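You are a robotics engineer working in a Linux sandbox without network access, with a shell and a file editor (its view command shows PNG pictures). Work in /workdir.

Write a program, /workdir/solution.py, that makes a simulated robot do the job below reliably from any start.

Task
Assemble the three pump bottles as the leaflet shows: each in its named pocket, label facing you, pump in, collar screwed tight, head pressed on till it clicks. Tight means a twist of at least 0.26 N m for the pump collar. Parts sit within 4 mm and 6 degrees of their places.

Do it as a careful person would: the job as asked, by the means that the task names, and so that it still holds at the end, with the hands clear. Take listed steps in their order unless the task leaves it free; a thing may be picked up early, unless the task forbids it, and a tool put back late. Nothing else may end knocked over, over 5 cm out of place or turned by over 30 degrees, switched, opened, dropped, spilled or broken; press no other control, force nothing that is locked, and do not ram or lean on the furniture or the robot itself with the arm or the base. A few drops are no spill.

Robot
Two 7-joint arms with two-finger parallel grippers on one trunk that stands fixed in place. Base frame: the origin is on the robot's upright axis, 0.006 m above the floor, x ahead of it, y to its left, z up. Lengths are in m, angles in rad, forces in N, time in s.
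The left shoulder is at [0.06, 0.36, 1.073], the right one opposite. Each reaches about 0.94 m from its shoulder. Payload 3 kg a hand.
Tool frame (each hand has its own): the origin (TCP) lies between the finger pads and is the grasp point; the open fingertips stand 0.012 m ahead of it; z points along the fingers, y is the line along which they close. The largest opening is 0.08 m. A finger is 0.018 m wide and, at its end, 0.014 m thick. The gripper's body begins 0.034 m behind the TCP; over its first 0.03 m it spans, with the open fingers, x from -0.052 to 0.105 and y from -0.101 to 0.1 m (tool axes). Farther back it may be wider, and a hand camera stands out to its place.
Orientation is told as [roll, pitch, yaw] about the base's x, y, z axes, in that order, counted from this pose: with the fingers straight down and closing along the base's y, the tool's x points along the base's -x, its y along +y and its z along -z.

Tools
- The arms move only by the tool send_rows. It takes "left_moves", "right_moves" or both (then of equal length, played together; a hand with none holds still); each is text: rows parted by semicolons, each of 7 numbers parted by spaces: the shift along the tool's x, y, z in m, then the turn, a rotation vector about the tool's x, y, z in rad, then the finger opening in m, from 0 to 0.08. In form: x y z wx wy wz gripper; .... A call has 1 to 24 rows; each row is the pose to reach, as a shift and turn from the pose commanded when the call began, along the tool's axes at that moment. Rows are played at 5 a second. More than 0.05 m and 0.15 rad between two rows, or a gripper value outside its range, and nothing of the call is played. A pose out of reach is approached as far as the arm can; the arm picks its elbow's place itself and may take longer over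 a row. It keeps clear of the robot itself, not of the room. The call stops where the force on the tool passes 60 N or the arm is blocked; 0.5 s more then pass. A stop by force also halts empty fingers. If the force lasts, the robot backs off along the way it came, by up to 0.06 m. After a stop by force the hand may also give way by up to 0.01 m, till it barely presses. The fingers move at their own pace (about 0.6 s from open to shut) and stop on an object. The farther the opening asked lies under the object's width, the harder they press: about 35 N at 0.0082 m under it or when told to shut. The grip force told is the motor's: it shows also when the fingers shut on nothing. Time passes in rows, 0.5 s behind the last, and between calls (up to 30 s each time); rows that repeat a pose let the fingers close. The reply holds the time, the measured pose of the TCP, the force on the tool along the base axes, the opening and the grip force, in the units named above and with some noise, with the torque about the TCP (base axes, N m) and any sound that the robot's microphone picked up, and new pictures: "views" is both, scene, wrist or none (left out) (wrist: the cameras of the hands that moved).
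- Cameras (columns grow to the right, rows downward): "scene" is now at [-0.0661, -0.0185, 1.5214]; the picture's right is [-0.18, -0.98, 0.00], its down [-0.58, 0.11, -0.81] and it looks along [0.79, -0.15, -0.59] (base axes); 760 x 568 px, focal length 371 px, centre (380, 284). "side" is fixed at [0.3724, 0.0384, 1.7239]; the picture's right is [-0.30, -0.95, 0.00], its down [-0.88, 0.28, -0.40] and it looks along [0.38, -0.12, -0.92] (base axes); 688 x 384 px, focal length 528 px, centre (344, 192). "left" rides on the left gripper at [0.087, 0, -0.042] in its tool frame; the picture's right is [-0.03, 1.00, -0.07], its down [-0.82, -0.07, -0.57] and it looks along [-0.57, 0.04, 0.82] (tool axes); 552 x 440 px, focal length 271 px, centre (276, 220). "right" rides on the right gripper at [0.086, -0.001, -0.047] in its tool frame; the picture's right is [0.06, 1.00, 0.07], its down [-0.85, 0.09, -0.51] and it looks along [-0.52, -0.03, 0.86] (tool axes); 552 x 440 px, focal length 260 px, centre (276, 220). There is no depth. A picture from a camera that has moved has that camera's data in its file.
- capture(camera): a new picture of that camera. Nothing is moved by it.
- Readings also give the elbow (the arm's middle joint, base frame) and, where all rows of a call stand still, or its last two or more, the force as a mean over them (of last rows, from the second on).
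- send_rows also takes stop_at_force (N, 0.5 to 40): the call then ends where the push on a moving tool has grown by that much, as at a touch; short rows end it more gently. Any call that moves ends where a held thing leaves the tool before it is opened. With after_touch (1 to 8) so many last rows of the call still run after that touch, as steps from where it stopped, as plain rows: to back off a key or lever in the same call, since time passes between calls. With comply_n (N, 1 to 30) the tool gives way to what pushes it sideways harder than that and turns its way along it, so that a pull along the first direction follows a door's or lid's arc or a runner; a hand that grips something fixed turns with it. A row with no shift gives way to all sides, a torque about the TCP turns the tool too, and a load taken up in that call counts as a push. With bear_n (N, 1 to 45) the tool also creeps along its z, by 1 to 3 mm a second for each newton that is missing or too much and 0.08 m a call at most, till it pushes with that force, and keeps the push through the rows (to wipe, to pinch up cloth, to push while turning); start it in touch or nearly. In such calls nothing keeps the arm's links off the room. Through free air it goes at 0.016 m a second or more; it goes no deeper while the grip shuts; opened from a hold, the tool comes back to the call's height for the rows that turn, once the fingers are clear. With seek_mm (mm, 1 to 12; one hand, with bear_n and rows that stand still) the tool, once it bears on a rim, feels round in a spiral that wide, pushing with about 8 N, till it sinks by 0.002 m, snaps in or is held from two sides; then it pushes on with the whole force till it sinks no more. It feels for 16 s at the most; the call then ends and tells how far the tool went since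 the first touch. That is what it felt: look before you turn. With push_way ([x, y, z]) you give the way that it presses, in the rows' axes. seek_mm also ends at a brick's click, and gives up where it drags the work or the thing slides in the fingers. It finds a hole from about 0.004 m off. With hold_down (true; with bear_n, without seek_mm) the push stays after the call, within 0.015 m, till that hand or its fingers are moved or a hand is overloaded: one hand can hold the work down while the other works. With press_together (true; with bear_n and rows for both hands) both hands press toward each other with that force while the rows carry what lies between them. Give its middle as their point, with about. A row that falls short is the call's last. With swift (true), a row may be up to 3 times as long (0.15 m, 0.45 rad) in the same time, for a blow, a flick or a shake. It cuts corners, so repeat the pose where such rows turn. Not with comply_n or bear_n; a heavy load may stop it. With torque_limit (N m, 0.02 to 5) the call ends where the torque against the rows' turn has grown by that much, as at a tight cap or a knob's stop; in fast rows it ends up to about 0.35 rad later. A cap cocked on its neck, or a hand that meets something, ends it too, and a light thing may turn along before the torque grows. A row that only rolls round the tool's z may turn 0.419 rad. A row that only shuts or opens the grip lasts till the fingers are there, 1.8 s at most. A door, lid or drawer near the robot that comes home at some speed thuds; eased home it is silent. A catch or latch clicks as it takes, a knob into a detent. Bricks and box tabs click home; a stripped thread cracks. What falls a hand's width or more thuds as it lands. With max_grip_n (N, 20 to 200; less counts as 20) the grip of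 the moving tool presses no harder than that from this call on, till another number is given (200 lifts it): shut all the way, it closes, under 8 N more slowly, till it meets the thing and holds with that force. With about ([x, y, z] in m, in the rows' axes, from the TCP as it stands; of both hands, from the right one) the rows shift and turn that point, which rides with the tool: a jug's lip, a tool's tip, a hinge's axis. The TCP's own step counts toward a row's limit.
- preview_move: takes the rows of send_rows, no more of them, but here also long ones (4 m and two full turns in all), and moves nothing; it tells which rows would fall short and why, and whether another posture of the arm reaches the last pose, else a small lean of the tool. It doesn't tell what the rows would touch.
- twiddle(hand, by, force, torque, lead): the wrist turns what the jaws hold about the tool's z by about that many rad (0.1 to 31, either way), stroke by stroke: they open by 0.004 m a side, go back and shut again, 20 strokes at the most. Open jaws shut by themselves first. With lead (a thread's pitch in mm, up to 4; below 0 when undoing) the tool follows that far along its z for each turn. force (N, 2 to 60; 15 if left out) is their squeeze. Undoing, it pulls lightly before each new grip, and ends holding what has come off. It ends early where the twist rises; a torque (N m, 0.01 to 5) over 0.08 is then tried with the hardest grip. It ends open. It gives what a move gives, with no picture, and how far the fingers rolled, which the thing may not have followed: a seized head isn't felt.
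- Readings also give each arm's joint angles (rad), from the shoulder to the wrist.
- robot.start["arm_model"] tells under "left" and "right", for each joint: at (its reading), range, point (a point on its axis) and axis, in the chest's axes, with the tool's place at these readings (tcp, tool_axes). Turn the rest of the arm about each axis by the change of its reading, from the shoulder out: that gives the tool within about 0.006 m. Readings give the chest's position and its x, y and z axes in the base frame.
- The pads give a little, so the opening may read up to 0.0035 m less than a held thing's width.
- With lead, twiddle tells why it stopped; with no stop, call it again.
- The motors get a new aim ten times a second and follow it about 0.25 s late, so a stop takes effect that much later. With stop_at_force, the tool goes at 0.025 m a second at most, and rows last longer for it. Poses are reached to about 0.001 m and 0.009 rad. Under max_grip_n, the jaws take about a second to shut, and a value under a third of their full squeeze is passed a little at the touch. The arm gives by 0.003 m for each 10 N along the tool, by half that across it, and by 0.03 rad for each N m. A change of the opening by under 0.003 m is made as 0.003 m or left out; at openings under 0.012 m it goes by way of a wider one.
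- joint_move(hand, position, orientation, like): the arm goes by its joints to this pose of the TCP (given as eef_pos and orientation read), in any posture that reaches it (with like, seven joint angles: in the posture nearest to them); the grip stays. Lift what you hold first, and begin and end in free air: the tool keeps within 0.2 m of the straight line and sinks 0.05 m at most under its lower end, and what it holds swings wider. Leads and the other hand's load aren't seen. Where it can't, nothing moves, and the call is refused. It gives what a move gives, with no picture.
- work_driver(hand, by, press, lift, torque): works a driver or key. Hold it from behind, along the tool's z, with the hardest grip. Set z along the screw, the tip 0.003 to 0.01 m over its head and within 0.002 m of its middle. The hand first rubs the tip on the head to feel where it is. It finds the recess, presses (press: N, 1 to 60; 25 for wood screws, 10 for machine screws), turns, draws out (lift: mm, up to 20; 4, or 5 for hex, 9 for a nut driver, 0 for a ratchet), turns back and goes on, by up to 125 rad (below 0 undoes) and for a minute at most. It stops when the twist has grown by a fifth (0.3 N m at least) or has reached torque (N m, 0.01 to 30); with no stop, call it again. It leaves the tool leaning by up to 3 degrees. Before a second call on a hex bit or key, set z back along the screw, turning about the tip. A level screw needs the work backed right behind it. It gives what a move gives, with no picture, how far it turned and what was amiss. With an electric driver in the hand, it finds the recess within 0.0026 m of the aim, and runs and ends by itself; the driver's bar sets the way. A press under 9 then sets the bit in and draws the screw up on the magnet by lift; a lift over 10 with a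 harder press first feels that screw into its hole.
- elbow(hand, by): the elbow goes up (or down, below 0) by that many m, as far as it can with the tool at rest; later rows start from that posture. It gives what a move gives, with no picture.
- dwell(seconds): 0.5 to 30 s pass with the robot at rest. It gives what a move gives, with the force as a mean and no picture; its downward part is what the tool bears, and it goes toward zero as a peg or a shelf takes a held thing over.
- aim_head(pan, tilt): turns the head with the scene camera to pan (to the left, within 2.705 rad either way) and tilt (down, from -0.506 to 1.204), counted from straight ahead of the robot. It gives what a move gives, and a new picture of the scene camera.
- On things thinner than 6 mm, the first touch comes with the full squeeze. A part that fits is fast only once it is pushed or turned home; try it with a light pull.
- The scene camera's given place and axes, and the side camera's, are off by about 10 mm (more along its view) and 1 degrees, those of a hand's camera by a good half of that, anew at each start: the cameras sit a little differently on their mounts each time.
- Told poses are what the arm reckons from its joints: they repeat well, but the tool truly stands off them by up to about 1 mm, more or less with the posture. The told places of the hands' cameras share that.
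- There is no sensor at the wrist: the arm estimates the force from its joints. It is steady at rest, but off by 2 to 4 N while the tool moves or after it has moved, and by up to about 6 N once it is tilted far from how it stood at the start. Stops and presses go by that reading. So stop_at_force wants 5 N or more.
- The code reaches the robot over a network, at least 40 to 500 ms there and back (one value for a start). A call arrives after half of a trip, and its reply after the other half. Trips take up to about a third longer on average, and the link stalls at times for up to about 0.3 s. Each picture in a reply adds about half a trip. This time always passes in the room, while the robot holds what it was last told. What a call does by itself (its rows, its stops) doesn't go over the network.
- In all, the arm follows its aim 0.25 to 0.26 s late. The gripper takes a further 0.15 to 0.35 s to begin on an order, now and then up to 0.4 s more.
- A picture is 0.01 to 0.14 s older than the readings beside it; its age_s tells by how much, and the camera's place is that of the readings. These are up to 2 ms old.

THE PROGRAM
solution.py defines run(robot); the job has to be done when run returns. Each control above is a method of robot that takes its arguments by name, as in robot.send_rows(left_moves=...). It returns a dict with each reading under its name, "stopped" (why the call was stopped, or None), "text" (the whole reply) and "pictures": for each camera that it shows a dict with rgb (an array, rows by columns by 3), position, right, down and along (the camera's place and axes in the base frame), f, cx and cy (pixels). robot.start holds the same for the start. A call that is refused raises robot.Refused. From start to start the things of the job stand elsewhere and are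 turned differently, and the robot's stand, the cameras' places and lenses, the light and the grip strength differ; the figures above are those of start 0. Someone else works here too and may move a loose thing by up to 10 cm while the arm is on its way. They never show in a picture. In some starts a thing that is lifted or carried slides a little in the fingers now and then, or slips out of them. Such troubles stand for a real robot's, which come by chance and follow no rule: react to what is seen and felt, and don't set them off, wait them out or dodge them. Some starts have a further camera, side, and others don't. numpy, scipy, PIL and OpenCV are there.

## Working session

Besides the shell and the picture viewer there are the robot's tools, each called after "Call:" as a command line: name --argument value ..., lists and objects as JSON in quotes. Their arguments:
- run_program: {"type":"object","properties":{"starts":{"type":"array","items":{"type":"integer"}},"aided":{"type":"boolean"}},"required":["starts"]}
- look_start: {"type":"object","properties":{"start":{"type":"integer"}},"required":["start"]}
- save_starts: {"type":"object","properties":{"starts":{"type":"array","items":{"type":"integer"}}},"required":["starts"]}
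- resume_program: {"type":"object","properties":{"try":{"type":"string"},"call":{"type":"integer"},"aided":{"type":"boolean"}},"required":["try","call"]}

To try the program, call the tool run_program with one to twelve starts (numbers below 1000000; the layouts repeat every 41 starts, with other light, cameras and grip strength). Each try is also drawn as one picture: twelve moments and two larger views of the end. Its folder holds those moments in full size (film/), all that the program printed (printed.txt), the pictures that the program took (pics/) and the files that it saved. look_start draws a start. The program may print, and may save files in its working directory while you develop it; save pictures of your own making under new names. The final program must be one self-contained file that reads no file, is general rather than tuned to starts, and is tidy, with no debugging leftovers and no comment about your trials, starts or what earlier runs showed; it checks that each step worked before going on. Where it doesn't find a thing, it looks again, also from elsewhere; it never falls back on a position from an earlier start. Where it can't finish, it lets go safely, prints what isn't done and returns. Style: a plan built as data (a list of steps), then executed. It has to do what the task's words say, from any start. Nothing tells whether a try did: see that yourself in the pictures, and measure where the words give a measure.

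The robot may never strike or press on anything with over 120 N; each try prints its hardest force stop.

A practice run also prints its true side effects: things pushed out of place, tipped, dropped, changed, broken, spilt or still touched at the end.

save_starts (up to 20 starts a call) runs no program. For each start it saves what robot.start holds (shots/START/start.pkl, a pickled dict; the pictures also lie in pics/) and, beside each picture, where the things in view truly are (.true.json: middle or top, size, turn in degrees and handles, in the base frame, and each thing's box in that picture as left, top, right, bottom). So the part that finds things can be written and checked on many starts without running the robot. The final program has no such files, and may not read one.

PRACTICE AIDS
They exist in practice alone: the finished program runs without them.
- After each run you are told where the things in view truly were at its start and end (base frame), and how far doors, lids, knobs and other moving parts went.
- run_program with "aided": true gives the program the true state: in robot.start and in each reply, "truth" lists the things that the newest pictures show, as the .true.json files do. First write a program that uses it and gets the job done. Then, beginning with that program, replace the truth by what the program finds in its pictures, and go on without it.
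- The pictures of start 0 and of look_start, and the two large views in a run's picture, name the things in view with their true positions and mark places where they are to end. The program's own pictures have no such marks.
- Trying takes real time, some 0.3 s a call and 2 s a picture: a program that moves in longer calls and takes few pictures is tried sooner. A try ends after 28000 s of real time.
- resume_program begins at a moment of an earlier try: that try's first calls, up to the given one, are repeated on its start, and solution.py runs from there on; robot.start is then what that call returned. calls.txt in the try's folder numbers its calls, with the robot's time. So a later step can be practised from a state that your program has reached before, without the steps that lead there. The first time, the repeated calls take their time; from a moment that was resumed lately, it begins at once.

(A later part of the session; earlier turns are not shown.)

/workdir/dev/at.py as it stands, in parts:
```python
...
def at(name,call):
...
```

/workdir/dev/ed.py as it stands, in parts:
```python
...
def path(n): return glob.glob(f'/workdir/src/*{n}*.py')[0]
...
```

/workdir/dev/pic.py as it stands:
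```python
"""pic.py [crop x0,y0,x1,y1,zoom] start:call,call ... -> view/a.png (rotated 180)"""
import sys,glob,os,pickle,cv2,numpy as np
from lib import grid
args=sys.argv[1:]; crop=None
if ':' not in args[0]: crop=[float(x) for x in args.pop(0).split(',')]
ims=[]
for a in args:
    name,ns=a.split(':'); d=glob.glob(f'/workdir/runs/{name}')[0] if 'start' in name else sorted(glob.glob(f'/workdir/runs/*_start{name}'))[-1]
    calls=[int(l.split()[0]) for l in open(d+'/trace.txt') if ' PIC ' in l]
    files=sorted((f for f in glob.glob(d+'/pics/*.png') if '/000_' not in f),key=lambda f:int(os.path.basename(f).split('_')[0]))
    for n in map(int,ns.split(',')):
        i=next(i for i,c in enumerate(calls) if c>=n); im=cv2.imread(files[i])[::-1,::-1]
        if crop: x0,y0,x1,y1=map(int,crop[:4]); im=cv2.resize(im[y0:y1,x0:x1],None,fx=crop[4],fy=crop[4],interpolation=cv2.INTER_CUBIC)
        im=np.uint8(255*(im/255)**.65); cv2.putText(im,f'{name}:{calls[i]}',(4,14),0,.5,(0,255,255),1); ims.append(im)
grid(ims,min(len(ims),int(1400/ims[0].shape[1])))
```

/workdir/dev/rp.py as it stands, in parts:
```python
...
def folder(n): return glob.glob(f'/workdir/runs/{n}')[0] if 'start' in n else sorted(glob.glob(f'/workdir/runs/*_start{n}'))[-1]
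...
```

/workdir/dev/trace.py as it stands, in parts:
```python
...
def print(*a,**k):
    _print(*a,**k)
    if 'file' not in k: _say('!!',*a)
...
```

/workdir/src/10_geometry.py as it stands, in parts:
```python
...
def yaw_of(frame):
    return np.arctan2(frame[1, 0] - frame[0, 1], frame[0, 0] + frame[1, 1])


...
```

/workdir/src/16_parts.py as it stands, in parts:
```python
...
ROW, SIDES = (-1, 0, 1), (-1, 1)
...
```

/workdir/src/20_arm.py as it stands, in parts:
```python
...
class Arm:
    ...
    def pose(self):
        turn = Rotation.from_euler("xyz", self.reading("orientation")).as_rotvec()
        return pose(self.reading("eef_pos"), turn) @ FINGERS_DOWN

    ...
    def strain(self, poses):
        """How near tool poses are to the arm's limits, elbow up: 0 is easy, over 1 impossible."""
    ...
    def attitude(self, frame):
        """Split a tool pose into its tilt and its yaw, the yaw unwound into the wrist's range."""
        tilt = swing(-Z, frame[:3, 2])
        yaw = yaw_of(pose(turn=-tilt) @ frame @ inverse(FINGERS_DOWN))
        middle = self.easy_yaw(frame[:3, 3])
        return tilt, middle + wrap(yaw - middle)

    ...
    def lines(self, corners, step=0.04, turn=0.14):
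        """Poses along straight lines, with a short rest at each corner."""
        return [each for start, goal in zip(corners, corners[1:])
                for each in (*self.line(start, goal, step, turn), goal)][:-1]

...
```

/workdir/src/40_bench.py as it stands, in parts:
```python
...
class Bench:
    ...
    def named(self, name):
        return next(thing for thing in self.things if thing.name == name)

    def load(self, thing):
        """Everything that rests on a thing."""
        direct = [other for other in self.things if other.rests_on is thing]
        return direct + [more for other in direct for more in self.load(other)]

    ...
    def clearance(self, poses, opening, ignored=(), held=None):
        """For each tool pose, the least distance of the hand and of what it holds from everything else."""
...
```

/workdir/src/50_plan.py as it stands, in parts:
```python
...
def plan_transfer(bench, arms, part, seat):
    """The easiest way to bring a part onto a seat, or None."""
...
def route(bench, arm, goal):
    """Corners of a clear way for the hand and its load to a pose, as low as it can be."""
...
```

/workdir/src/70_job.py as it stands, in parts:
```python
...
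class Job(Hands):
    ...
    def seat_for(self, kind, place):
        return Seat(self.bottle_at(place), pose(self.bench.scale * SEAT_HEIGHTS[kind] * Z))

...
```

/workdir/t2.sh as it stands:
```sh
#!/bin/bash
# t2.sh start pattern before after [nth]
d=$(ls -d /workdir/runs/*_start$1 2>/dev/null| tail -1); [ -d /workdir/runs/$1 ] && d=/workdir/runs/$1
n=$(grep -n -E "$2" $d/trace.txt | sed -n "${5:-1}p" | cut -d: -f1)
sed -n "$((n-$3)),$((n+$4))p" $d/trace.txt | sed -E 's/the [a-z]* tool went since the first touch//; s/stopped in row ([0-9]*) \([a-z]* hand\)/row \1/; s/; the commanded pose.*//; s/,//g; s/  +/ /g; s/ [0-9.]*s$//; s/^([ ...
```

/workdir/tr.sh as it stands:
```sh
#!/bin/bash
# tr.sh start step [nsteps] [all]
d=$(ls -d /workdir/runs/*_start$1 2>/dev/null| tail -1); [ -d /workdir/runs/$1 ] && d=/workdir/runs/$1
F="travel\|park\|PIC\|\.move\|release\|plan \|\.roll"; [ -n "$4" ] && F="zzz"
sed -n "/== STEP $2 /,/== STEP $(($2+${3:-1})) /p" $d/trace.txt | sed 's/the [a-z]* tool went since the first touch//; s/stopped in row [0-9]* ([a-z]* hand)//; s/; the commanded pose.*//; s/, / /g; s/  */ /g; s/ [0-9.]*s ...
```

View /workdir/view/a.png

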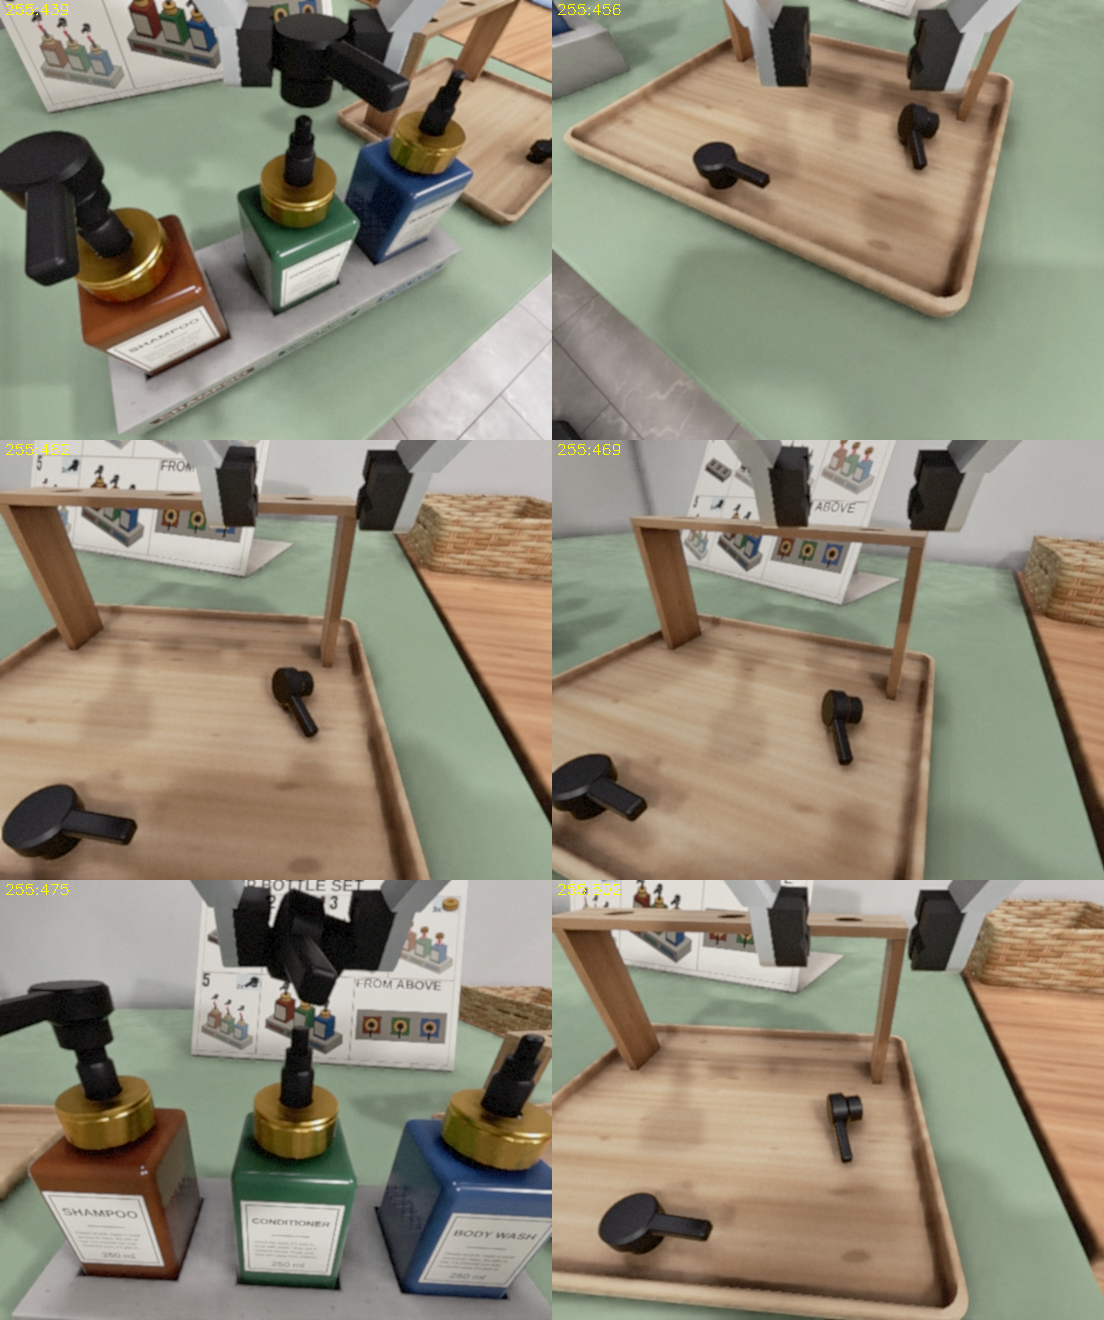

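```bash
cd /workdir && ./t2.sh 255 "^450 " 0 9; echo; ./tr.sh 258 14 1 all | awk '/ plan /{n++; last=$0; next} {if(n){print n" plans, last:"last; n=0}; print}' | cut -c1-170 | head -36
```

```text
450 r put.feel [.682 -.3508 .7702] [-.002 .002 .559] F [.7 -1.5 .5] M .14 w .022 45 TOUCH
451 r let_go.release [.682 -.3508 .7702] [-.002 .002 .559] F [.8 -1.7 .1] M .14 w .0481 0
452 r let_go.move [.6818 -.3511 .7877] [-.002 .002 .559] F [1.9 -.9 -.1] M -.11 w .0481 0
453 PIC right put.let_go.picture
 spot second head True .68 moved [-.1 -. . ] 4.7 no truth
454 r let_go.move [.6814 -.3503 .8401] [-.004 .002 .56] F [.1 -2.6 -.2] M -.09 w .0481 0
 plan second head right cost 1.9 lean .0 at [. . .0178] way [. . 1.]
 plan third head right cost 4.6 lean .0 at [. . .0238] way [. . 1.]
 plan second head right cost 1.9 lean .0 at [. . .0178] way [. . 1.]
455 r travel.move [.6829 -.3505 .8402] [-.002 .001 .637] F [1.9 -1.1 .2] M -.01 w .0319 0

== STEP 14 put the left head on after call 598
4 plans, last: plan second head left cost 2.5 lean 0.2 at [0. 0. 0.0195] way [0. 0. 1.]
599 861.3 r travel.park.move [0.5596 -0.4206 1.0997] [0.003 0.005 -0.004] F [0.2 0.3 1.5] M 0.06 w 0.0622 0
600 862.8 r travel.park.fold [0.4192 -0.4196 1.0996] [-0.002 -0.002 0.002] F [0.8 -1.6 0.7] M 0.25 w 0.0622 0
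601 866.9 l approach.travel.move [0.619 -0.1458 0.9255] [-0.089 -0.199 0.321] F [0.9 -2.9 4.4] M -0.16 w 0.0347 2 : the force on the tool passed its limit at 62 N (the re
!! Trying to put the left head on: the left hand did not get to its place (: the force on the tool passed its limit at 62 N (the readings are from after the stop)
602 871.2 l back_off.feel [0.6193 -0.1441 0.9938] [-0.077 -0.204 0.321] F [0.5 -0.1 0.3] M -0.23 w 0.0346 0
4 plans, last: plan second head left cost 3.3 lean 0.2 at [0. 0. 0.0248] way [0. 0. 1.]
603 883.8 l approach.travel.move [0.6256 -0.1465 0.9142] [-0.087 0.108 0.3] F [0.9 -0.2 4.7] M -0.17 w 0.0346 0 : the force on the tool passed its limit at 70 N (the read
!! Trying to put the left head on: the left hand did not get to its place (: the force on the tool passed its limit at 70 N (the readings are from after the stop)
604 887.2 l back_off.feel [0.6253 -0.1472 0.9822] [-0.073 0.105 0.302] F [0.7 -0.2 0.4] M -0.22 w 0.0346 0
4 plans, last: plan first head right cost 3.5 lean 0.3 at [0. 0. 0.0248] way [0. 0. 1.]
605 899.6 l travel.park.move [0.5594 0.4185 1.1064] [0.007 -0.002 0.004] F [0.8 -0.3 1.0] M -0.21 w 0.0346 0
606 901.2 l travel.park.fold [0.4199 0.4201 1.0997] [-0.002 -0.001 -0.004] F [0.8 -1.2 0.1] M -0.26 w 0.0346 0
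607 906.0 r approach.travel.move [0.5773 -0.309 0.8795] [0.042 -0.286 2.803] F [-1.7 0.1 2.9] M 0.2 w 0.0342 0
608 907.2 r approach.travel.move [0.5841 -0.3044 0.8483] [-0.002 -0.299 2.932] F [-0.4 -1.6 1.6] M 0.12 w 0.0342 0
609 PIC right take.approach.picture
609 spot first head False 0.17 moved [0. 0. 0.] 0.0 no truth
610 911.5 r look.travel.move [0.5378 -0.3666 1.0167] [-0.002 0.173 0.999] F [0.1 0.0 0.4] M 0.22 w 0.0798 0
611 PIC right find.look.picture
612 914.1 r look.travel.move [0.5099 -0.2837 1.0171] [-0.003 0.178 -0.202] F [-0.9 -2.2 0.4] M 0.01 w 0.0798 0
613 PIC right find.look.picture
613 spot first head True 0.82 moved [ 22.5 -56.8 -0. ] -103.0 no truth
1 plans, last: plan first head right cost 2.4 lean 0.0 at [0. 0. 0.0195] way [0. 0. 1.]
614 924.3 r approach.travel.move [0.6067 -0.3607 0.8431] [0.0 0.002 0.389] F [0.9 -0.2 1.6] M 0.16 w 0.0349 0
615 PIC right take.approach.picture
615 spot first head True 0.74 moved [-0. 0. 0.] 0.0 no truth
616 925.4 r bring.take.move [0.6076 -0.3592 0.8429] [0.0 0.0 0.388] F [1.0 -0.2 1.8] M 0.14 w 0.0349 0
617 929.0 r take.reach.feel [0.6072 -0.3595 0.7727] [-0.002 0.0 0.388] F [0.4 -0.6 2.9] M 0.28 w 0.0349 0
618 930.2 r bring.take.grip [0.6071 -0.3595 0.7727] [0.0 0.0 0.388] F [0.3 -0.6 2.9] M 0.27 w 0.0243 64
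619 932.0 r bring.take.move [0.6065 -0.3598 0.8429] [0.0 0.0 0.388] F [0.0 -1.5 -2.0] M 0.09 w 0.0243 64
620 936.9 r present.travel.move [0.571 0.1589 0.9432] [0.003 0.002 -0.829] F [-1.1 -0.9 1.1] M 0.31 w 0.0243 64
621 PIC right put.present.picture
621 inhand first head 0.63 [ 0. 0.2 -0.2] [-0. -0. 0.] no truth
621 spot holder False 0.01 moved [0. 0. 0.] 0.0 no truth
622 940.3 r look.travel.move [0.4662 0.0665 1.0157] [0.0 0.173 0.199] F [-0.6 -0.1 1.9] M 0.21 w 0.0243 64
```

```bash
cd /workdir && ./tr.sh 262 7 1 | cut -c1-170 | head -30;  ./tr.sh 262 14 1 all | awk '/ plan /{n++; last=$0; next} {if(n){print n" plans, last:"last; n=0}; print}' | cut -c1-170 | head -36
```

```text
== STEP 7 put the right pump in after call 136
138 spot third pump True 0.80 moved [0. 0. 0.] 0.0 no truth
140 spot third pump True 0.80 moved [-0. -0. 0.] 0.0 no truth
142 267.0 r take.reach.feel [0.8183 -0.1569 0.8771] [0.004 -0.004 -0.012] F [0.6 -0.6 -0.7] M 0.16 w 0.0327 0
143 268.2 r bring.take.grip [0.8183 -0.1576 0.8769] [-0.002 0.002 -0.012] F [0.6 0.0 -0.6] M 0.16 w 0.0125 66
146 inhand third pump 0.54 [ 0. -1.3 -1.3] [-0. 0. 0.] no truth
146 spot holder True 0.76 moved [-0.3 0.6 0. ] -0.1 no truth
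146 spot blue bottle True 0.68 moved [-0.9 -0.3 0. ] 0.0 no truth
148 280.6 r deliver.put.feel [0.6336 0.0246 0.8862] [-0.004 0.002 0.52] F [-0.9 -0.8 4.8] M 0.14 w 0.0125 66
149 281.7 r deliver.put.feel [0.6342 0.0251 0.8862] [-0.004 0.002 0.52] F [0.0 -0.6 -0.5] M 0.09 w 0.0125 66 TOUCH
150 298.9 r deliver.put.seek [0.6326 0.0251 0.8861] [-0.003 -0.002 0.52] F [1.4 -0.1 6.8] M 0.15 w 0.0125 66 : [-0.0013 0.0003 -0.0001]
!! Trying to put the right pump in: the third pump does not go home.
151 302.3 r back_off.feel [0.6323 0.0252 0.9527] [-0.002 0.002 0.52] F [-0.1 0.2 -0.6] M 0.04 w 0.0125 66
153 inhand third pump 0.61 [-0. -0.1 3. ] [ 0. -0. 0.] no truth
153 spot holder True 0.75 moved [0.3 0.5 0. ] -0.1 no truth
153 spot blue bottle True 0.67 moved [-1.1 -0.7 0. ] 0.0 no truth
155 311.3 r deliver.put.feel [0.6339 0.0245 0.8862] [-0.002 0.002 0.513] F [0.5 1.1 2.0] M 0.25 w 0.0125 66
156 312.4 r deliver.put.feel [0.6341 0.0247 0.8863] [-0.002 0.002 0.513] F [0.3 0.9 0.6] M 0.18 w 0.0125 66 TOUCH
159 spot holder True 0.68 moved [-0.3 -0.4 0. ] 0.3 no truth
 axis third pump 0.81 [-0.1 -0.2 0.6] -0.0 no truth
== STEP 8 lay the left collar on after call 160
== STEP 14 put the left head on after call 500
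4 plans, last: plan first head left cost 3.1 lean 0.3 at [0. 0. 0.019] way [0. 0. 1.]
501 799.6 r travel.park.move [0.5596 -0.4193 1.1002] [-0.002 -0.002 0.002] F [0.1 -0.6 0.3] M 0.18 w 0.0608 0
502 801.9 r travel.park.fold [0.42 -0.4196 1.0996] [-0.002 -0.002 0.002] F [0.3 0.8 0.3] M 0.09 w 0.0608 0
503 806.9 l approach.travel.move [0.6833 -0.179 0.8334] [0.002 -0.299 -1.237] F [0.3 0.7 -0.3] M 0.09 w 0.0342 0
504 PIC left take.approach.picture
504 spot first head True 0.69 moved [ -8.5 -18.8 0. ] 3.2 no truth
1 plans, last: plan first head right cost 2.1 lean 0.1 at [0. 0. 0.019] way [0. 0. 1.]
505 813.3 l travel.park.move [0.5611 0.4214 1.1002] [-0.005 -0.002 -0.004] F [0.1 1.7 -1.5] M 0.12 w 0.0342 0
506 815.0 l travel.park.fold [0.4197 0.4195 1.0998] [0.005 0.0 0.003] F [0.4 1.7 -2.4] M 0.08 w 0.0342 0
507 818.8 r approach.travel.move [0.6748 -0.1971 0.833] [0.002 -0.098 1.957] F [0.6 0.1 -0.4] M 0.06 w 0.0338 0
508 PIC right take.approach.picture
508 spot first head True 0.71 moved [-0. 0. 0.] 0.0 no truth
509 820.0 r bring.take.move [0.675 -0.1953 0.8335] [0.0 -0.107 1.976] F [-0.2 0.6 -0.6] M 0.01 w 0.0338 0
510 823.6 r take.reach.feel [0.6755 -0.1953 0.764] [0.001 -0.098 1.974] F [0.7 -0.3 -1.2] M 0.14 w 0.0338 0
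511 824.9 r bring.take.grip [0.6756 -0.1954 0.7641] [0.001 -0.098 1.974] F [1.0 -0.4 -1.1] M 0.15 w 0.0236 66
512 826.7 r bring.take.move [0.6746 -0.1958 0.833] [0.004 -0.1 1.974] F [0.3 1.0 -1.3] M 0.03 w 0.0236 66
513 832.0 r present.travel.move [0.6494 0.1825 0.9353] [0.005 -0.101 -0.19] F [1.1 0.7 0.8] M 0.15 w 0.0236 66
514 PIC right put.present.picture
514 inhand first head 0.55 [-0.1 -0.9 -1.2] [ 0. 0. -0.] no truth
514 spot holder False 0.00 moved [0. 0. 0.] 0.0 no truth
515 835.6 r look.travel.move [0.5478 0.0488 1.0179] [0.002 0.08 1.002] F [1.2 0.1 0.0] M -0.06 w 0.0236 66
516 PIC right find.look.picture
517 838.4 r look.travel.move [0.5151 0.1375 1.0183] [0.0 0.084 -0.201] F [0.0 0.4 -0.7] M 0.1 w 0.0236 66
518 PIC right find.look.picture
518 spot holder True 0.67 moved [ 23.4 -103.9 -5. ] -77.8 no truth
!! Trying to put the left head on: there is no clear way for the right hand.
519 872.2 r back_off.feel [0.5151 0.1373 1.0882] [0.0 0.084 -0.201] F [-0.1 -0.3 0.1] M -0.11 w 0.0236 66
!! Trying to put the left head on: there is no clear way for the right hand.
!! Trying to put the left head on: there is no clear way for the right hand.
!! Trying to put the left head on: there is no clear way for the right hand.
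!! Trying to put the left head on: there is no clear way for the right hand.
520 877.5 r present.travel.move [0.6729 -0.1984 0.7806] [0.002 -0.096 1.953] F [0.2 1.0 -1.0] M 0.12 w 0.0236 66
521 879.4 r withdraw.put.feel [0.6745 -0.1983 0.7645] [0.002 -0.098 1.956] F [-0.2 -0.2 -0.5] M 0.06 w 0.0236 66 TOUCH
522 880.6 r put.let_go.release [0.674 -0.1981 0.7642] [0.002 -0.098 1.956] F [0.4 -0.3 -0.8] M -0.06 w 0.0494 0
523 881.6 r put.let_go.move [0.6743 -0.198 0.7822] [0.002 -0.098 1.955] F [0.5 -0.1 -0.6] M -0.12 w 0.0494 0
```

```bash
cd /workdir && cat dev/st.py dev/at.py dev/q2x.py; cat src/40_bench.py
```

```text
"""load a saved state with the current solution.py"""
import sys,pickle,glob,io,types,numpy as np
sys.path.insert(0,'/workdir')
import solution as S
class R:
    class Refused(Exception): pass
def state(run,step):
    d=glob.glob(f'/workdir/runs/{run}')[0] if 'start' in run else sorted(glob.glob(f'/workdir/runs/*_start{run}'))[-1]
    r=R(); r.start,log=pickle.load(open(d+'/log.pkl','rb'))
    job=S._load(open(f'{d}/state_{step:02d}.pkl','rb'),r); S._T.job=job; S._T.f=None
    return job
"""at(run, call): replay a run with its own program up to a call; returns (module, job); also saves the state for the current program"""
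import sys,types,io,pickle,os
from rp import Fake,End,folder
def at(name,call):
    d=folder(name); fn=f'{d}/state_{call+100}.pkl'
    if not os.path.exists(fn):
        S=types.ModuleType('R'); sys.modules['R']=S; S._REPLAY=1
        exec(compile(open(d+'/solution.py').read(),d+'/solution.py','exec'),S.__dict__); S._T.f=io.StringIO(); S._print=lambda *a,**k:0
        R=Fake(d,call); R.hook=None
        try: S.run(R)
        except End: pass
        S._save(S._T.job,fn)
    import st
    J=st.state(os.path.basename(d),call+100)
    log=[r for n,r in pickle.load(open(d+'/log.pkl','rb'))[1] if not isinstance(r,str)][:call]
    last=[r for r in log if 'left_eef_pos' in r][-1]
    for a in J.arms: a.reply=last
    return J
from dry import *
R0=S.route
def route(B,a,goal):
    try: return R0(B,a,goal)
    except S.Trouble:
        print(sys._getframe(2).f_code.co_name,a.held and a.held.name,'from',a.pose[:3,3],a.attitude(a.pose),'to',goal[:3,3],a.attitude(goal),a.strain(a.pose),a.strain(goal),B.clearance_of(a,[a.pose]),B.clearance_of(a,[goal]))
        for h in np.arange(.88,1.15,.08):
            up,over=(S.within_reach(a,S.shifted(e,(h-e[2,3])*S.Z)) if h>e[2,3] else e for e in (a.pose,goal))
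            print(round(h,2),['%.3f %.2f'%(B.clearance_of(a,p),a.strain(np.array(p)).max()) for p in (a.lines((a.pose,up),.02),a.lines((up,over),.02),a.lines((over,goal),.02))])
        raise
S.route=route

# ---------------------------------------------------------------- what is known of the table

SEEN, CLEARLY_SEEN = 0.42, 0.65
STANDING = np.diag((0.02, 0.02, 0, 0, 0, 0.3))
LYING = np.diag((0.02, 0.02, 0.005, 0.2, 0.2, 0.3))
FLOATING = np.diag((0.03, 0.03, 0.02, 0, 0, 0.3))
ON_AXIS = np.diag((0.0001, 0.0001, 0.01, 0, 0, 0.1))
COCKED = np.diag((0.0005, 0.0005, 0.001, 0.1, 0.1, 0.1))
HELD_FIRM = np.diag((0, 0.0005, 0.003, 0, 0, 0))
HELD_PUSHED = np.diag((0.003, 0.0005, 0.003, 0, 0, 0))
HELD_TURNED = np.diag((0.0002, 0.0005, 0.003, 0.01, 0.1, 0.1))
MOUNT_SLACK = (0.005, 0.007)
CELL = 0.005
GROUND = np.stack(np.meshgrid(np.arange(0.4, 1.1, CELL), np.arange(-0.6, 0.8, CELL), 0, indexing="ij"), -1)[:, :, 0]


def ground_cells(points):
    cells = np.round((points[..., :2] - GROUND[0, 0, :2]) / CELL).astype(int)
    return tuple(np.clip(cells[..., axis], 0, GROUND.shape[axis] - 1) for axis in range(2))


def front_grid(xs, zs, depth):
    """Points on a thing's front, in its own frame, row by row."""
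    return np.array([[(x, -depth, z) for x in xs] for z in zs])


class Bench:
    """Where the things are, and where there is room."""

    def __init__(self):
        self.things, self.table, self.scale = [], 0.0, 1.0
        self.holder = self.tray = None
        self.order = COLOURS
        self.room = np.zeros(GROUND.shape[:2])
        self.backdrop = self.bottle_spots = np.zeros((0, 3))

    def named(self, name):
        return next(thing for thing in self.things if thing.name == name)

    def load(self, thing):
        """Everything that rests on a thing."""
        direct = [other for other in self.things if other.rests_on is thing]
        return direct + [more for other in direct for more in self.load(other)]

    def move(self, thing, to):
        change = to @ inverse(thing.pose)
        for each in (thing, *self.load(thing)):
            each.pose = change @ each.pose

    def pocket(self, place):
        """A bottle's pose in the holder's frame."""
        return pose(self.scale * (place * POCKET_PITCH * X + POCKET_FLOOR * Z))

    def add(self, names, shape, views, at, reach, rests_on=None):
        """Find so many standing things of a shape around a point."""
        sample = Thing(names[0], shape, scale=self.scale, rests_on=rests_on)
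        stances = [upright(*at, yaw) for yaw in shape.yaws()]
        sightings, found = search(sample, views, self.things, stances, reach, FLOATING, tries=3 * len(names) + 1), []
        for seen in sorted(sightings, key=lambda seen: -agreement(seen, views, self.things, by_paint=0.6)):
            if seen.agreement > 0.7 * SEEN and all(apart(seen.pose, other.pose) > 0.02 for other in found):
                found.append(seen)
        if len(found) < len(names):
            raise Trouble(f"the {names[len(found)]} is not to be seen")
        found = [replace(seen, name=name, pose=upright(*seen.at[:2], at[2], yaw_of(seen.pose)))
                 for seen, name in zip(found, names)]
        self.things += found
        return found

    def find_holder(self, views):
        stances = [upright(0.77, 0.1, height, yaw) for height in (0.70, 0.74, 0.78) for yaw in HOLDER.yaws()]
        sightings = [seen for view in views[1:-1]
                     for seen in search(Thing("holder", HOLDER), [view], [], stances, 0.24, FLOATING, tries=2)]
        self.holder = max(sightings, key=lambda seen: seen.agreement, default=None)
        if self.holder is None or self.holder.agreement < SEEN:
            raise Trouble("the holder is not to be seen")
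        self.things = [self.holder]
        self.calibrate(views, 0.06)

    def find_parts(self, left_views, right_views):
        (x, y, _), floor = self.holder.at, self.table + TRAY_FLOOR * self.scale
        for colour in COLOURS:
            self.add([f"{colour} bottle"], BOTTLES[colour], left_views, (x - 0.05, y + 0.3, floor), 0.3)
        ordinals = ("first", "second", "third")
        pumps = self.add([f"{which} pump" for which in ordinals], PUMP, right_views,
                         (x, y - 0.3, self.table + RACK_TOP * self.scale), 0.24)
        right, middle, left = sorted((pump.at for pump in pumps), key=lambda at: at[1])
        if norm(left + right - 2 * middle) > 0.02:
            raise Trouble("the pumps are not to be seen in their rack")
        rack = upright(*middle[:2], self.table, np.arctan2(*(right - left)[1::-1]))
        self.tray = Thing("pump tray", PUMP_TRAY, rack @ pose(-RACK_LINE * self.scale * Y), self.scale)
        self.things.append(self.tray)
        for pump in pumps:
            pump.rests_on = self.tray
        for name, shape in (("collar", COLLAR), ("head", HEAD)):
            self.add([f"{which} {name}" for which in ordinals], shape, right_views,
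                     self.tray.to_base((0, -0.03, TRAY_FLOOR)), 0.14, self.tray)

    def calibrate(self, views, reach):
        """Fit the things, their scale, the table's height and the cameras' mounts to all views at once."""
        guides = {}
        for thing, view in itertools.product(self.things, views):
            if thing is not self.tray and len(view.edges(thing, self.things)) > 0.6 * len(thing.outline(view.eye)):
                for seen in search(thing, [view], self.things, [thing.pose], reach, FLOATING, tries=2)[:1]:
                    if seen.agreement > SEEN:
                        guides[thing, view] = seen
        if len({view for _, view in guides}) < len(views) / 2:
            raise Trouble("the pictures do not agree")
        fit(self.things, views, self.things, STANDING, (0.05, 0.1), MOUNT_SLACK, (30, 20, 10, 6, 4, 3), guides)
        fit(self.things, views, self.things, STANDING, (0.01, 0.02), MOUNT_SLACK)
        self.table, self.scale = self.holder.at[2], self.holder.scale

    def set_height(self, table, views):
        """Take the table's height from a touch, and fit the cameras' mounts to that."""
        for share in (0.5, 1):
            rise = share * (table - self.table)
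            self.table += rise
            for thing in self.things:
                thing.pose = shifted(thing.pose, rise * Z)
            fit(self.things, views, self.things, STANDING, (0, 0.02), MOUNT_SLACK)
        self.scale = self.holder.scale

    def map_table(self, views):
        """Note how much bare table there is around each spot, and what stands behind the work."""
        points = (GROUND + self.table * Z).reshape(-1, 3)
        looks, green, wood = np.zeros((3, len(points)))
        table_red, table_blue, _ = tints(TABLE_GREEN)
        for view in views:
            seen, colours = view.sees(points, self.things), view.colours(points)
            red, blue, _ = tints(colours)
            looks += seen
            green += seen & (abs(red - table_red + 0.02) < 0.09) & (abs(blue - table_blue + 0.03) < 0.15)
            wood += seen & (red - blue > 0.3) & (red > 0.05)
        under = [(abs(thing.to_own(points)[:, :2]) < thing.shape.points[:, :2].max(axis=0) + rim).all(axis=1)
                 for thing, rim in ((self.holder, 0.008), (self.tray, 0.004), (self.holder, 0.05))]
        bare = (green > 0.45 * looks) | under[0] | (under[2] & (looks == 0))
        bare = ndimage.median_filter(bare.reshape(self.room.shape), 5)
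        self.room = CELL * ndimage.distance_transform_edt(np.pad(bare & ~under[1].reshape(bare.shape), 1))[1:-1, 1:-1]
        low = bare | ((green + wood > 0.4 * looks) | under[1]).reshape(bare.shape)
        behind = ndimage.binary_opening(~low & (GROUND[..., 0] > self.holder.at[0]), iterations=5)
        behind = np.logical_or.accumulate(ndimage.binary_propagation(behind & (GROUND[..., 0] > 1.0), mask=behind))
        face = GROUND[behind & ~ndimage.binary_erosion(behind, border_value=1)][::2]
        self.backdrop = np.vstack([face + (self.table + height) * Z for height in np.arange(0.03, 0.28, 0.03)])

    def face_tints(self, thing, turn, grid, views):
        """For each view that shows a side of a thing: how squarely it does, and the tints on a grid there."""
        side = replace(thing, pose=thing.pose @ pose(turn=turn * Z))
        points = side.to_base(grid)
        for view in views:
            facing = unit(points.mean(axis=(0, 1)) - view.eye) @ side.pose[:3, 1]
            if facing > 0.25 and view.sees(points.reshape(-1, 3), self.things).all():
                yield facing, np.array(tints(view.colours(points)))

    def read_label(self, bottle, views):
        """Evidence for the label on each of a bottle's sides: above 0 it is there, at 0 the side is unseen."""
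        grid = front_grid(np.linspace(-0.015, 0.015, 7), (0.030, 0.041, 0.083, 0.093), 0.026)
        evidence = np.zeros(4)
        for side in range(4):
            for facing, (_, _, light) in self.face_tints(bottle, side * np.pi / 2, grid, views):
                lighter = min(np.median(light[1] - light[0]), np.median(light[2] - light[3]))
                evidence[side] += facing * np.clip(lighter / 0.08 - 1, -1, 2)
        return evidence

    def read_plates(self, views):
        """Evidence for the name plates on the holder's front and back, with the order of their colours."""
        grid = front_grid(POCKET_PITCH * (np.arange(36) / 12 - 1.5 + 1 / 24), (0.015, 0.024, 0.031), 0.046)
        hues = {"brown": (0.8, -0.3), "green": (-0.8, -0.5), "blue": (-0.4, 0.9)}
        orders = list(itertools.permutations(COLOURS))
        evidence = np.zeros((2, len(orders)))
        for side in range(2):
            for facing, tint in self.face_tints(self.holder, side * np.pi, grid, views):
                plates = np.median((tint[:2, :2].mean(axis=1) - tint[:2, 2]).reshape(2, 3, 12)[..., 2:-2], axis=-1).T
                match = np.array([np.sum((plates - plates.mean(axis=0)) * [hues[colour] for colour in order])
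                                  for order in orders])
                evidence[side] += facing * np.maximum(match / 0.1 - 1, -1)
        return evidence.max(axis=1), orders[evidence.max(axis=0).argmax()]

    def spot(self, thing, views, reach=0.012, stances=None, least=SEEN):
        """Look for a thing, with what rests on it, around where it is believed to be; tells whether it is there."""
        load = self.load(thing)
        for bottle in (other for other in load if other.rests_on is self.holder):
            self.move(bottle, thing.pose @ self.pocket(round(thing.to_own(bottle.at)[0] / POCKET_PITCH)))
        others = [other for other in self.things if other is not thing and other not in load and not other.lost]
        rivals = [other for other in others if other.kind == thing.kind]
        slack = STANDING * (1, 1, 1, 1, 1, thing.shape.period > 0 and thing.rests_on is not self.holder)
        whole, pivot = thing.joined(load), pose(views[0].tool[:3, 3] if load and views else thing.at)
        if stances:
            sightings = [seen for poses in stances for seen in search(
                whole, views, others, poses, reach, LYING if tilt_of(poses[0]) else slack, tries=6)]
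        else:
            sightings = search(whole, views, others, [thing.pose], reach, slack, tries=1) + [
                fitted(whole, pivot @ pose(turn=turn * Z) @ inverse(pivot) @ thing.pose, views, others, slack)
                for turn in ((0, 0.05, -0.05, -0.12, -0.2) if slack[5, 5] else (0,))]
        for seen in best_first(sightings):
            thing.agreement = seen.agreement
            if seen.agreement < least:
                break
            if all(apart(seen.pose, rival.pose) > 0.019 * self.scale for rival in rivals):
                turn = 0 if seen.lying else yaw_of(inverse(thing.pose) @ seen.pose)
                self.move(thing, seen.pose @ pose(turn=(wrap(turn, whole.shape.period or 1e-6) - turn) * Z))
                thing.lost = False
                return True
        return False

    def spot_anywhere(self, thing, views, middle, reach):
        """Look for a thing that stands, or else has fallen over, on the table, on a tray or on the holder."""
        over_holder = thing is not self.holder and apart(middle, self.holder.pose) < 0.18
        standing = [[middle @ upright(0, 0, floor * self.scale, yaw)
                     for floor in floors for yaw in thing.joined(self.load(thing)).shape.yaws()]
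                    for floors in ((0, TRAY_FLOOR), (POCKET_FLOOR, HOLDER_TOP))[:1 + over_holder]]
        fallen = [[middle @ upright(0, 0, floor, yaw) @ thing.tipped(share) for yaw in np.arange(0, 2 * np.pi, 0.18)]
                  for floor, share in ((0.003, 1), (HOLDER_TOP, 1), (0.003, 0.75)) if thing.shape.tip]
        return (self.spot(thing, views, reach, standing, CLEARLY_SEEN if fallen else SEEN)
                or bool(fallen) and self.spot(thing, views, reach, standing + fallen))

    def refresh_tray(self, view):
        """Take the places of the rack and of the parts near the hand anew from a close picture."""
        things = [thing for thing in self.load(self.tray) if apart(thing.pose, view.tool) < 0.1]
        rack = self.tray.to_base([(x, RACK_LINE - 0.021, RACK_TOP + 0.001) for x in np.linspace(-0.1, 0.1, 9)])
        for thing in things + [self.tray] * bool(view.sees(rack, self.things).mean() > 0.4):
            seen = fitted(thing, thing.pose, [view], self.things, STANDING)
            if seen.agreement > 0.6:
                thing.pose = seen.pose

    def spot_on_axis(self, part, frame, views):
        """The best sighting of a part at a pose or a little above it; a head may also be turned or cocked."""
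        slack = ON_AXIS * (1, 1, 1, 1, 1, part.shape.period > 0)
        turns = (0, 0.2, -0.2, 0.4, -0.4, 0.6, -0.6) if part.shape is HEAD else (0,)
        sightings = [fitted(part, frame @ upright(0, 0, rise, turn), views, self.things, slack)
                     for rise in (-0.003, 0, 0.003, 0.006, 0.009) for turn in turns]
        if part.shape is HEAD and best_first(sightings)[0].agreement < SEEN:
            sightings += [fitted(part, frame @ pose(0.007 * Z, 0.25 * level(way)), views, self.things, COCKED)
                          for way in ALL_ROUND[::4]]
        return best_first(sightings)[0]

    def spot_in_hand(self, arm, view):
        """See whether the held part has slid between the fingers, or has turned."""
        part, tool = arm.held, arm.pose
        axes = linalg.block_diag(np.column_stack([tool[:3, :2], Z]), tool[:3, :3])
        axes[:3] += np.cross(axes[3:].T, part.at - tool[:3, 3]).T
        axes[:, 5] *= part.shape.period > 0
        slid = [shifted(part.pose, -drop * Z) for drop in (0, 0.003, 0.006, 0.009)]
        pushed = [shifted(guess, 0.004 * side * tool[:3, 0]) for guess in slid[:3] for side in SIDES]
        turns = [angle * axis for angle in (0.12, -0.12, 0.26, -0.26) for axis in (Y, Z)[:1 + (part.shape.period > 0)]]
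        turned = [tool @ pose(turn=turn) @ inverse(tool) @ guess for guess in slid[::2] for turn in turns]
        cases = ((slid, HELD_FIRM, 0), (pushed, HELD_PUSHED, 0.07), (turned, HELD_TURNED, 0.12))
        doubts = {fitted(part, guess, [view], self.things, axes @ slack): doubt
                  for guesses, slack, doubt in cases for guess in guesses}
        seen = max(doubts, key=lambda seen: seen.agreement - doubts[seen])
        part.agreement = seen.agreement
        if seen.agreement > SEEN:
            part.pose, arm.held_pose = seen.pose, inverse(tool) @ seen.pose

    def free_radius(self, spots, part):
        """For each spot, the horizontal distance to the nearest foot of anything but this part."""
        points = np.vstack([thing.to_base(thing.shape.points) for thing in self.things if thing is not part])
        return norm((spots[:, None] - points[points[:, 2] < self.table + 0.04])[..., :2]).min(axis=1)

    def within_span(self, tool):
        """Whether a hand stays over the span of the work, beside which a wall may stand."""
        return all((side * carry(tool, HAND_CORNERS)[:, 1]).max()
                   < max(0.57, *(side * thing.at[1] + 0.14 for thing in self.things)) for side in SIDES)

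    def clearance_of(self, arm, poses):
        held = arm.held and replace(arm.held, pose=arm.held_pose)
        return self.clearance(poses, max(arm.opening, arm.width), (arm.held,), held).min()

    def clearance(self, poses, opening, ignored=(), held=None):
        """For each tool pose, the least distance of the hand and of what it holds from everything else."""
        points = np.vstack([self.backdrop] + [thing.to_base(thing.shape.points)
                                              for thing in self.things if thing not in ignored])
        bodies = [(pose(), 1.0, (*HAND_BODY, *fingers_at(round(opening, 3))))]
        if held is not None:
            bodies.append((held.pose, held.scale, held.shape.prisms))
        poses = np.asarray(poses)
        points = points[cdist(poses[:, :3, 3], points).min(axis=0) < 0.29]
        lowest = (poses[:, 2, :3] @ HAND_CORNERS.T).min(axis=1) + poses[:, 2, 3]
        gaps = np.minimum(0.05, 0.008 + lowest - self.table - TRAY_FLOOR)
        for offset, scale, prisms in bodies:
            centres = scale * np.array([prism.centre for prism in prisms])
            radii = scale * np.array([prism.radius for prism in prisms])
            for index, frame in enumerate(poses @ offset):
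                for prism, close in zip(prisms, cdist(carry(frame, centres), points) < radii[:, None] + 0.025):
                    if close.any():
                        own = (points[close] - frame[:3, 3]) @ frame[:3, :3] / scale
                        gaps[index] = min(gaps[index], scale * prism.distance(own).min())
        return gaps
```

```bash
cd /workdir && ls runs/042_start258 runs/042_start258/film | grep -v state_ | head -40; grep -E "^ *60[013][^0-9]" runs/042_start258/calls.txt | cut -c1-300
```

```text
runs/042_start258:
calls.txt
film
film.png
log.pkl
pics
printed.txt
solution.py
trace.txt

runs/042_start258/film:
00_0s.png
01_55s.png
02_81s.png
03_131s.png
04_190s.png
05_267s.png
06_332s.png
07_457s.png
08_628s.png
09_815s.png
10_907s.png
11_1079s.png
600 862.8 s joint_move
601 866.9 s send_rows
603 883.8 s send_rows
```

```bash
cd /workdir/dev && grep -n "HAND_BODY" -B3 -A14 ../src/1[56]*.py | head -60; cat > q6.py <<'E'
from at import *
import st; S=st.S; np=S.np
for run,c,goal in (('258',600,None),('262',502,None)):
    J=at(run,c); B=J.bench; a=J.left
    d=folder(run); log=[r for n,r in pickle.load(open(d+'/log.pkl','rb'))[1] if not isinstance(r,str)]
    print(run,'holder',B.holder.at,np.degrees(S.yaw_of(B.holder.pose)),B.table,B.scale,'elbow',log[c]['left_elbow'],log[c]['left_joint angles'])
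    print([(t.name,t.at.round(3)) for t in B.things if t.kind in('pump','head')])
    part=B.named('second head' if run=='258' else 'first head')
    T=S.plan_transfer(B,J.arms,part,J.seat_for('head',S.ROW[0])); a.opening=T.opening
    R=S.route(B,a,T.path[-1]); print(a.pose[:3,3],[(r[:3,3],a.attitude(r)) for r in R])
    L=a.lines((a.pose,*R)); print(len(L)); g=B.clearance(L,a.opening)
    for i in range(8,len(L)): print(i+1,L[i][:3,3],g[i].round(3),a.strain(L[i]).round(2))
E
python q6.py
```

```text
../src/16_parts.py-29-                  *(box(0.005, 0.23, 0, 0.016, None, x=side * 0.1325) for side in SIDES),
../src/16_parts.py-30-                  *(box(0.27, 0.005, 0, 0.016, None, y=side * 0.1125) for side in SIDES))
../src/16_parts.py-31-
../src/16_parts.py:32:HAND_BODY = (box(0.044, 0.208, -0.100, -0.034), box(0.064, 0.07, -0.105, -0.06),
../src/16_parts.py-33-             box(0.032, 0.034, -0.080, -0.043, x=-0.036), box(0.04, 0.028, -0.085, -0.046, x=0.1),
../src/16_parts.py-34-             box(0.07, 0.028, -0.095, -0.070, x=0.055), box(0.06, 0.18, -0.135, -0.100),
../src/16_parts.py-35-             *(Prism(radius * level(np.arange(8) * np.pi / 4)[:, :2], low, high, "plain")
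../src/16_parts.py-36-               for radius, low, high in ((0.048, -0.18, -0.105), (0.06, -0.27, -0.18))))
../src/16_parts.py-37-HAND_CORNERS = np.array([(x, side * y, z) for side in SIDES for x, y, z in (
../src/16_parts.py-38-    (0.009, 0.03, 0.012), (-0.009, 0.03, 0.012), (0.022, 0.104, -0.034), (-0.022, 0.104, -0.034),
../src/16_parts.py-39-    (0.12, 0.014, -0.046), (-0.052, 0.017, -0.043), (0.055, 0.04, -0.27), (-0.055, 0.04, -0.27))])
../src/16_parts.py-40-
../src/16_parts.py-41-
../src/16_parts.py-42-@functools.lru_cache(maxsize=None)
../src/16_parts.py-43-def fingers_at(opening):
../src/16_parts.py-44-    return [box(width, thickness, low, high, y=side * (opening + thickness) / 2) for side in SIDES
../src/16_parts.py-45-            for width, thickness, low, high in ((0.018, 0.015, -0.008, 0.012), (0.021, 0.027, -0.034, -0.008))]
258 holder [0.5431 0.0775 0.7482] -109.12406038718039 0.7482 1.0266050754238847 elbow [0.289, 0.2121, 1.253] [0.456, 0.747, 0.394, 1.443, -0.52, 0.873, 1.358]
[('first pump', array([ 0.515, -0.004,  0.878])), ('second pump', array([0.571, 0.159, 0.878])), ('third pump', array([0.543, 0.077, 0.878])), ('first head', array([ 0.584, -0.304,  0.753])), ('second head', array([ 0.617, -0.14 ,  0.753])), ('third head', array([ 0.6  , -0.238,  0.753]))]
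[0.421  0.4188 1.1   ] [(array([ 0.6168, -0.1398,  0.8828]), (array([ 0.0603, -0.1907,  0.    ]), np.float64(0.30632063383401675))), (array([ 0.6168, -0.1398,  0.8428]), (array([ 0.0603, -0.1907,  0.    ]), np.float64(0.30632063383401675)))]
19
9 [0.5312 0.1046 0.9779] 0.05 0.0
10 [0.5434 0.0697 0.9643] 0.05 0.0
11 [0.5556 0.0348 0.9507] 0.025 0.0
12 [ 0.5679 -0.0002  0.9371] 0.049 0.0
13 [ 0.5801 -0.0351  0.9236] 0.035 0.0
14 [ 0.5924 -0.07    0.91  ] 0.03 0.0
15 [ 0.6046 -0.1049  0.8964] 0.031 0.0
16 [ 0.6168 -0.1398  0.8828] 0.05 0.0
17 [ 0.6168 -0.1398  0.8828] 0.05 0.0
18 [ 0.6168 -0.1398  0.8628] 0.05 0.0
19 [ 0.6168 -0.1398  0.8428] 0.05 0.0
262 holder [0.5957 0.1176 0.7443] -129.62838465607086 0.7393 1.0012266884947987 elbow [0.3269, 0.185, 1.1412] [0.497, 1.117, 0.323, 1.045, -0.169, 0.759, -0.522]
[('first pump', array([0.596, 0.118, 0.87 ])), ('second pump', array([0.649, 0.182, 0.87 ])), ('third pump', array([0.542, 0.053, 0.87 ])), ('first head', array([ 0.683, -0.179,  0.744])), ('second head', array([ 0.642, -0.286,  0.744])), ('third head', array([ 0.662, -0.119,  0.744]))]
[0.4202 0.4201 1.1003] [(array([ 0.6832, -0.1786,  0.8733]), (array([-0.2837, -0.0976,  0.    ]), np.float64(-1.2392848526202869))), (array([ 0.6832, -0.1786,  0.8333]), (array([-0.2837, -0.0976,  0.    ]), np.float64(-1.2392848526202869)))]
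21
9 [0.5517 0.1207 0.9868] 0.05 0.0
10 [0.5663 0.0875 0.9742] 0.05 0.0
11 [0.5809 0.0542 0.9616] 0.05 0.0
12 [0.5956 0.021  0.949 ] 0.05 0.0
13 [ 0.6102 -0.0123  0.9364] 0.05 0.0
14 [ 0.6248 -0.0456  0.9238] 0.05 0.0
15 [ 0.6394 -0.0788  0.9112] 0.05 0.0
16 [ 0.654  -0.1121  0.8985] 0.05 0.0
17 [ 0.6686 -0.1454  0.8859] 0.05 0.0
18 [ 0.6832 -0.1786  0.8733] 0.05 0.18
19 [ 0.6832 -0.1786  0.8733] 0.05 0.18
20 [ 0.6832 -0.1786  0.8533] 0.031 0.21
21 [ 0.6832 -0.1786  0.8333] 0.013 0.25
```

```bash
cd /workdir && python dev/pic.py 258:596,611,613 262:498,504,518; python - <<'E'
import cv2,numpy as np
ims=[cv2.imread(f'runs/042_start258/film/{n}.png') for n in ('09_815s','10_907s')]
print(ims[0].shape); cv2.imwrite('view/b.png',np.hstack(ims))
E
```

```text
(400, 640, 3)
```

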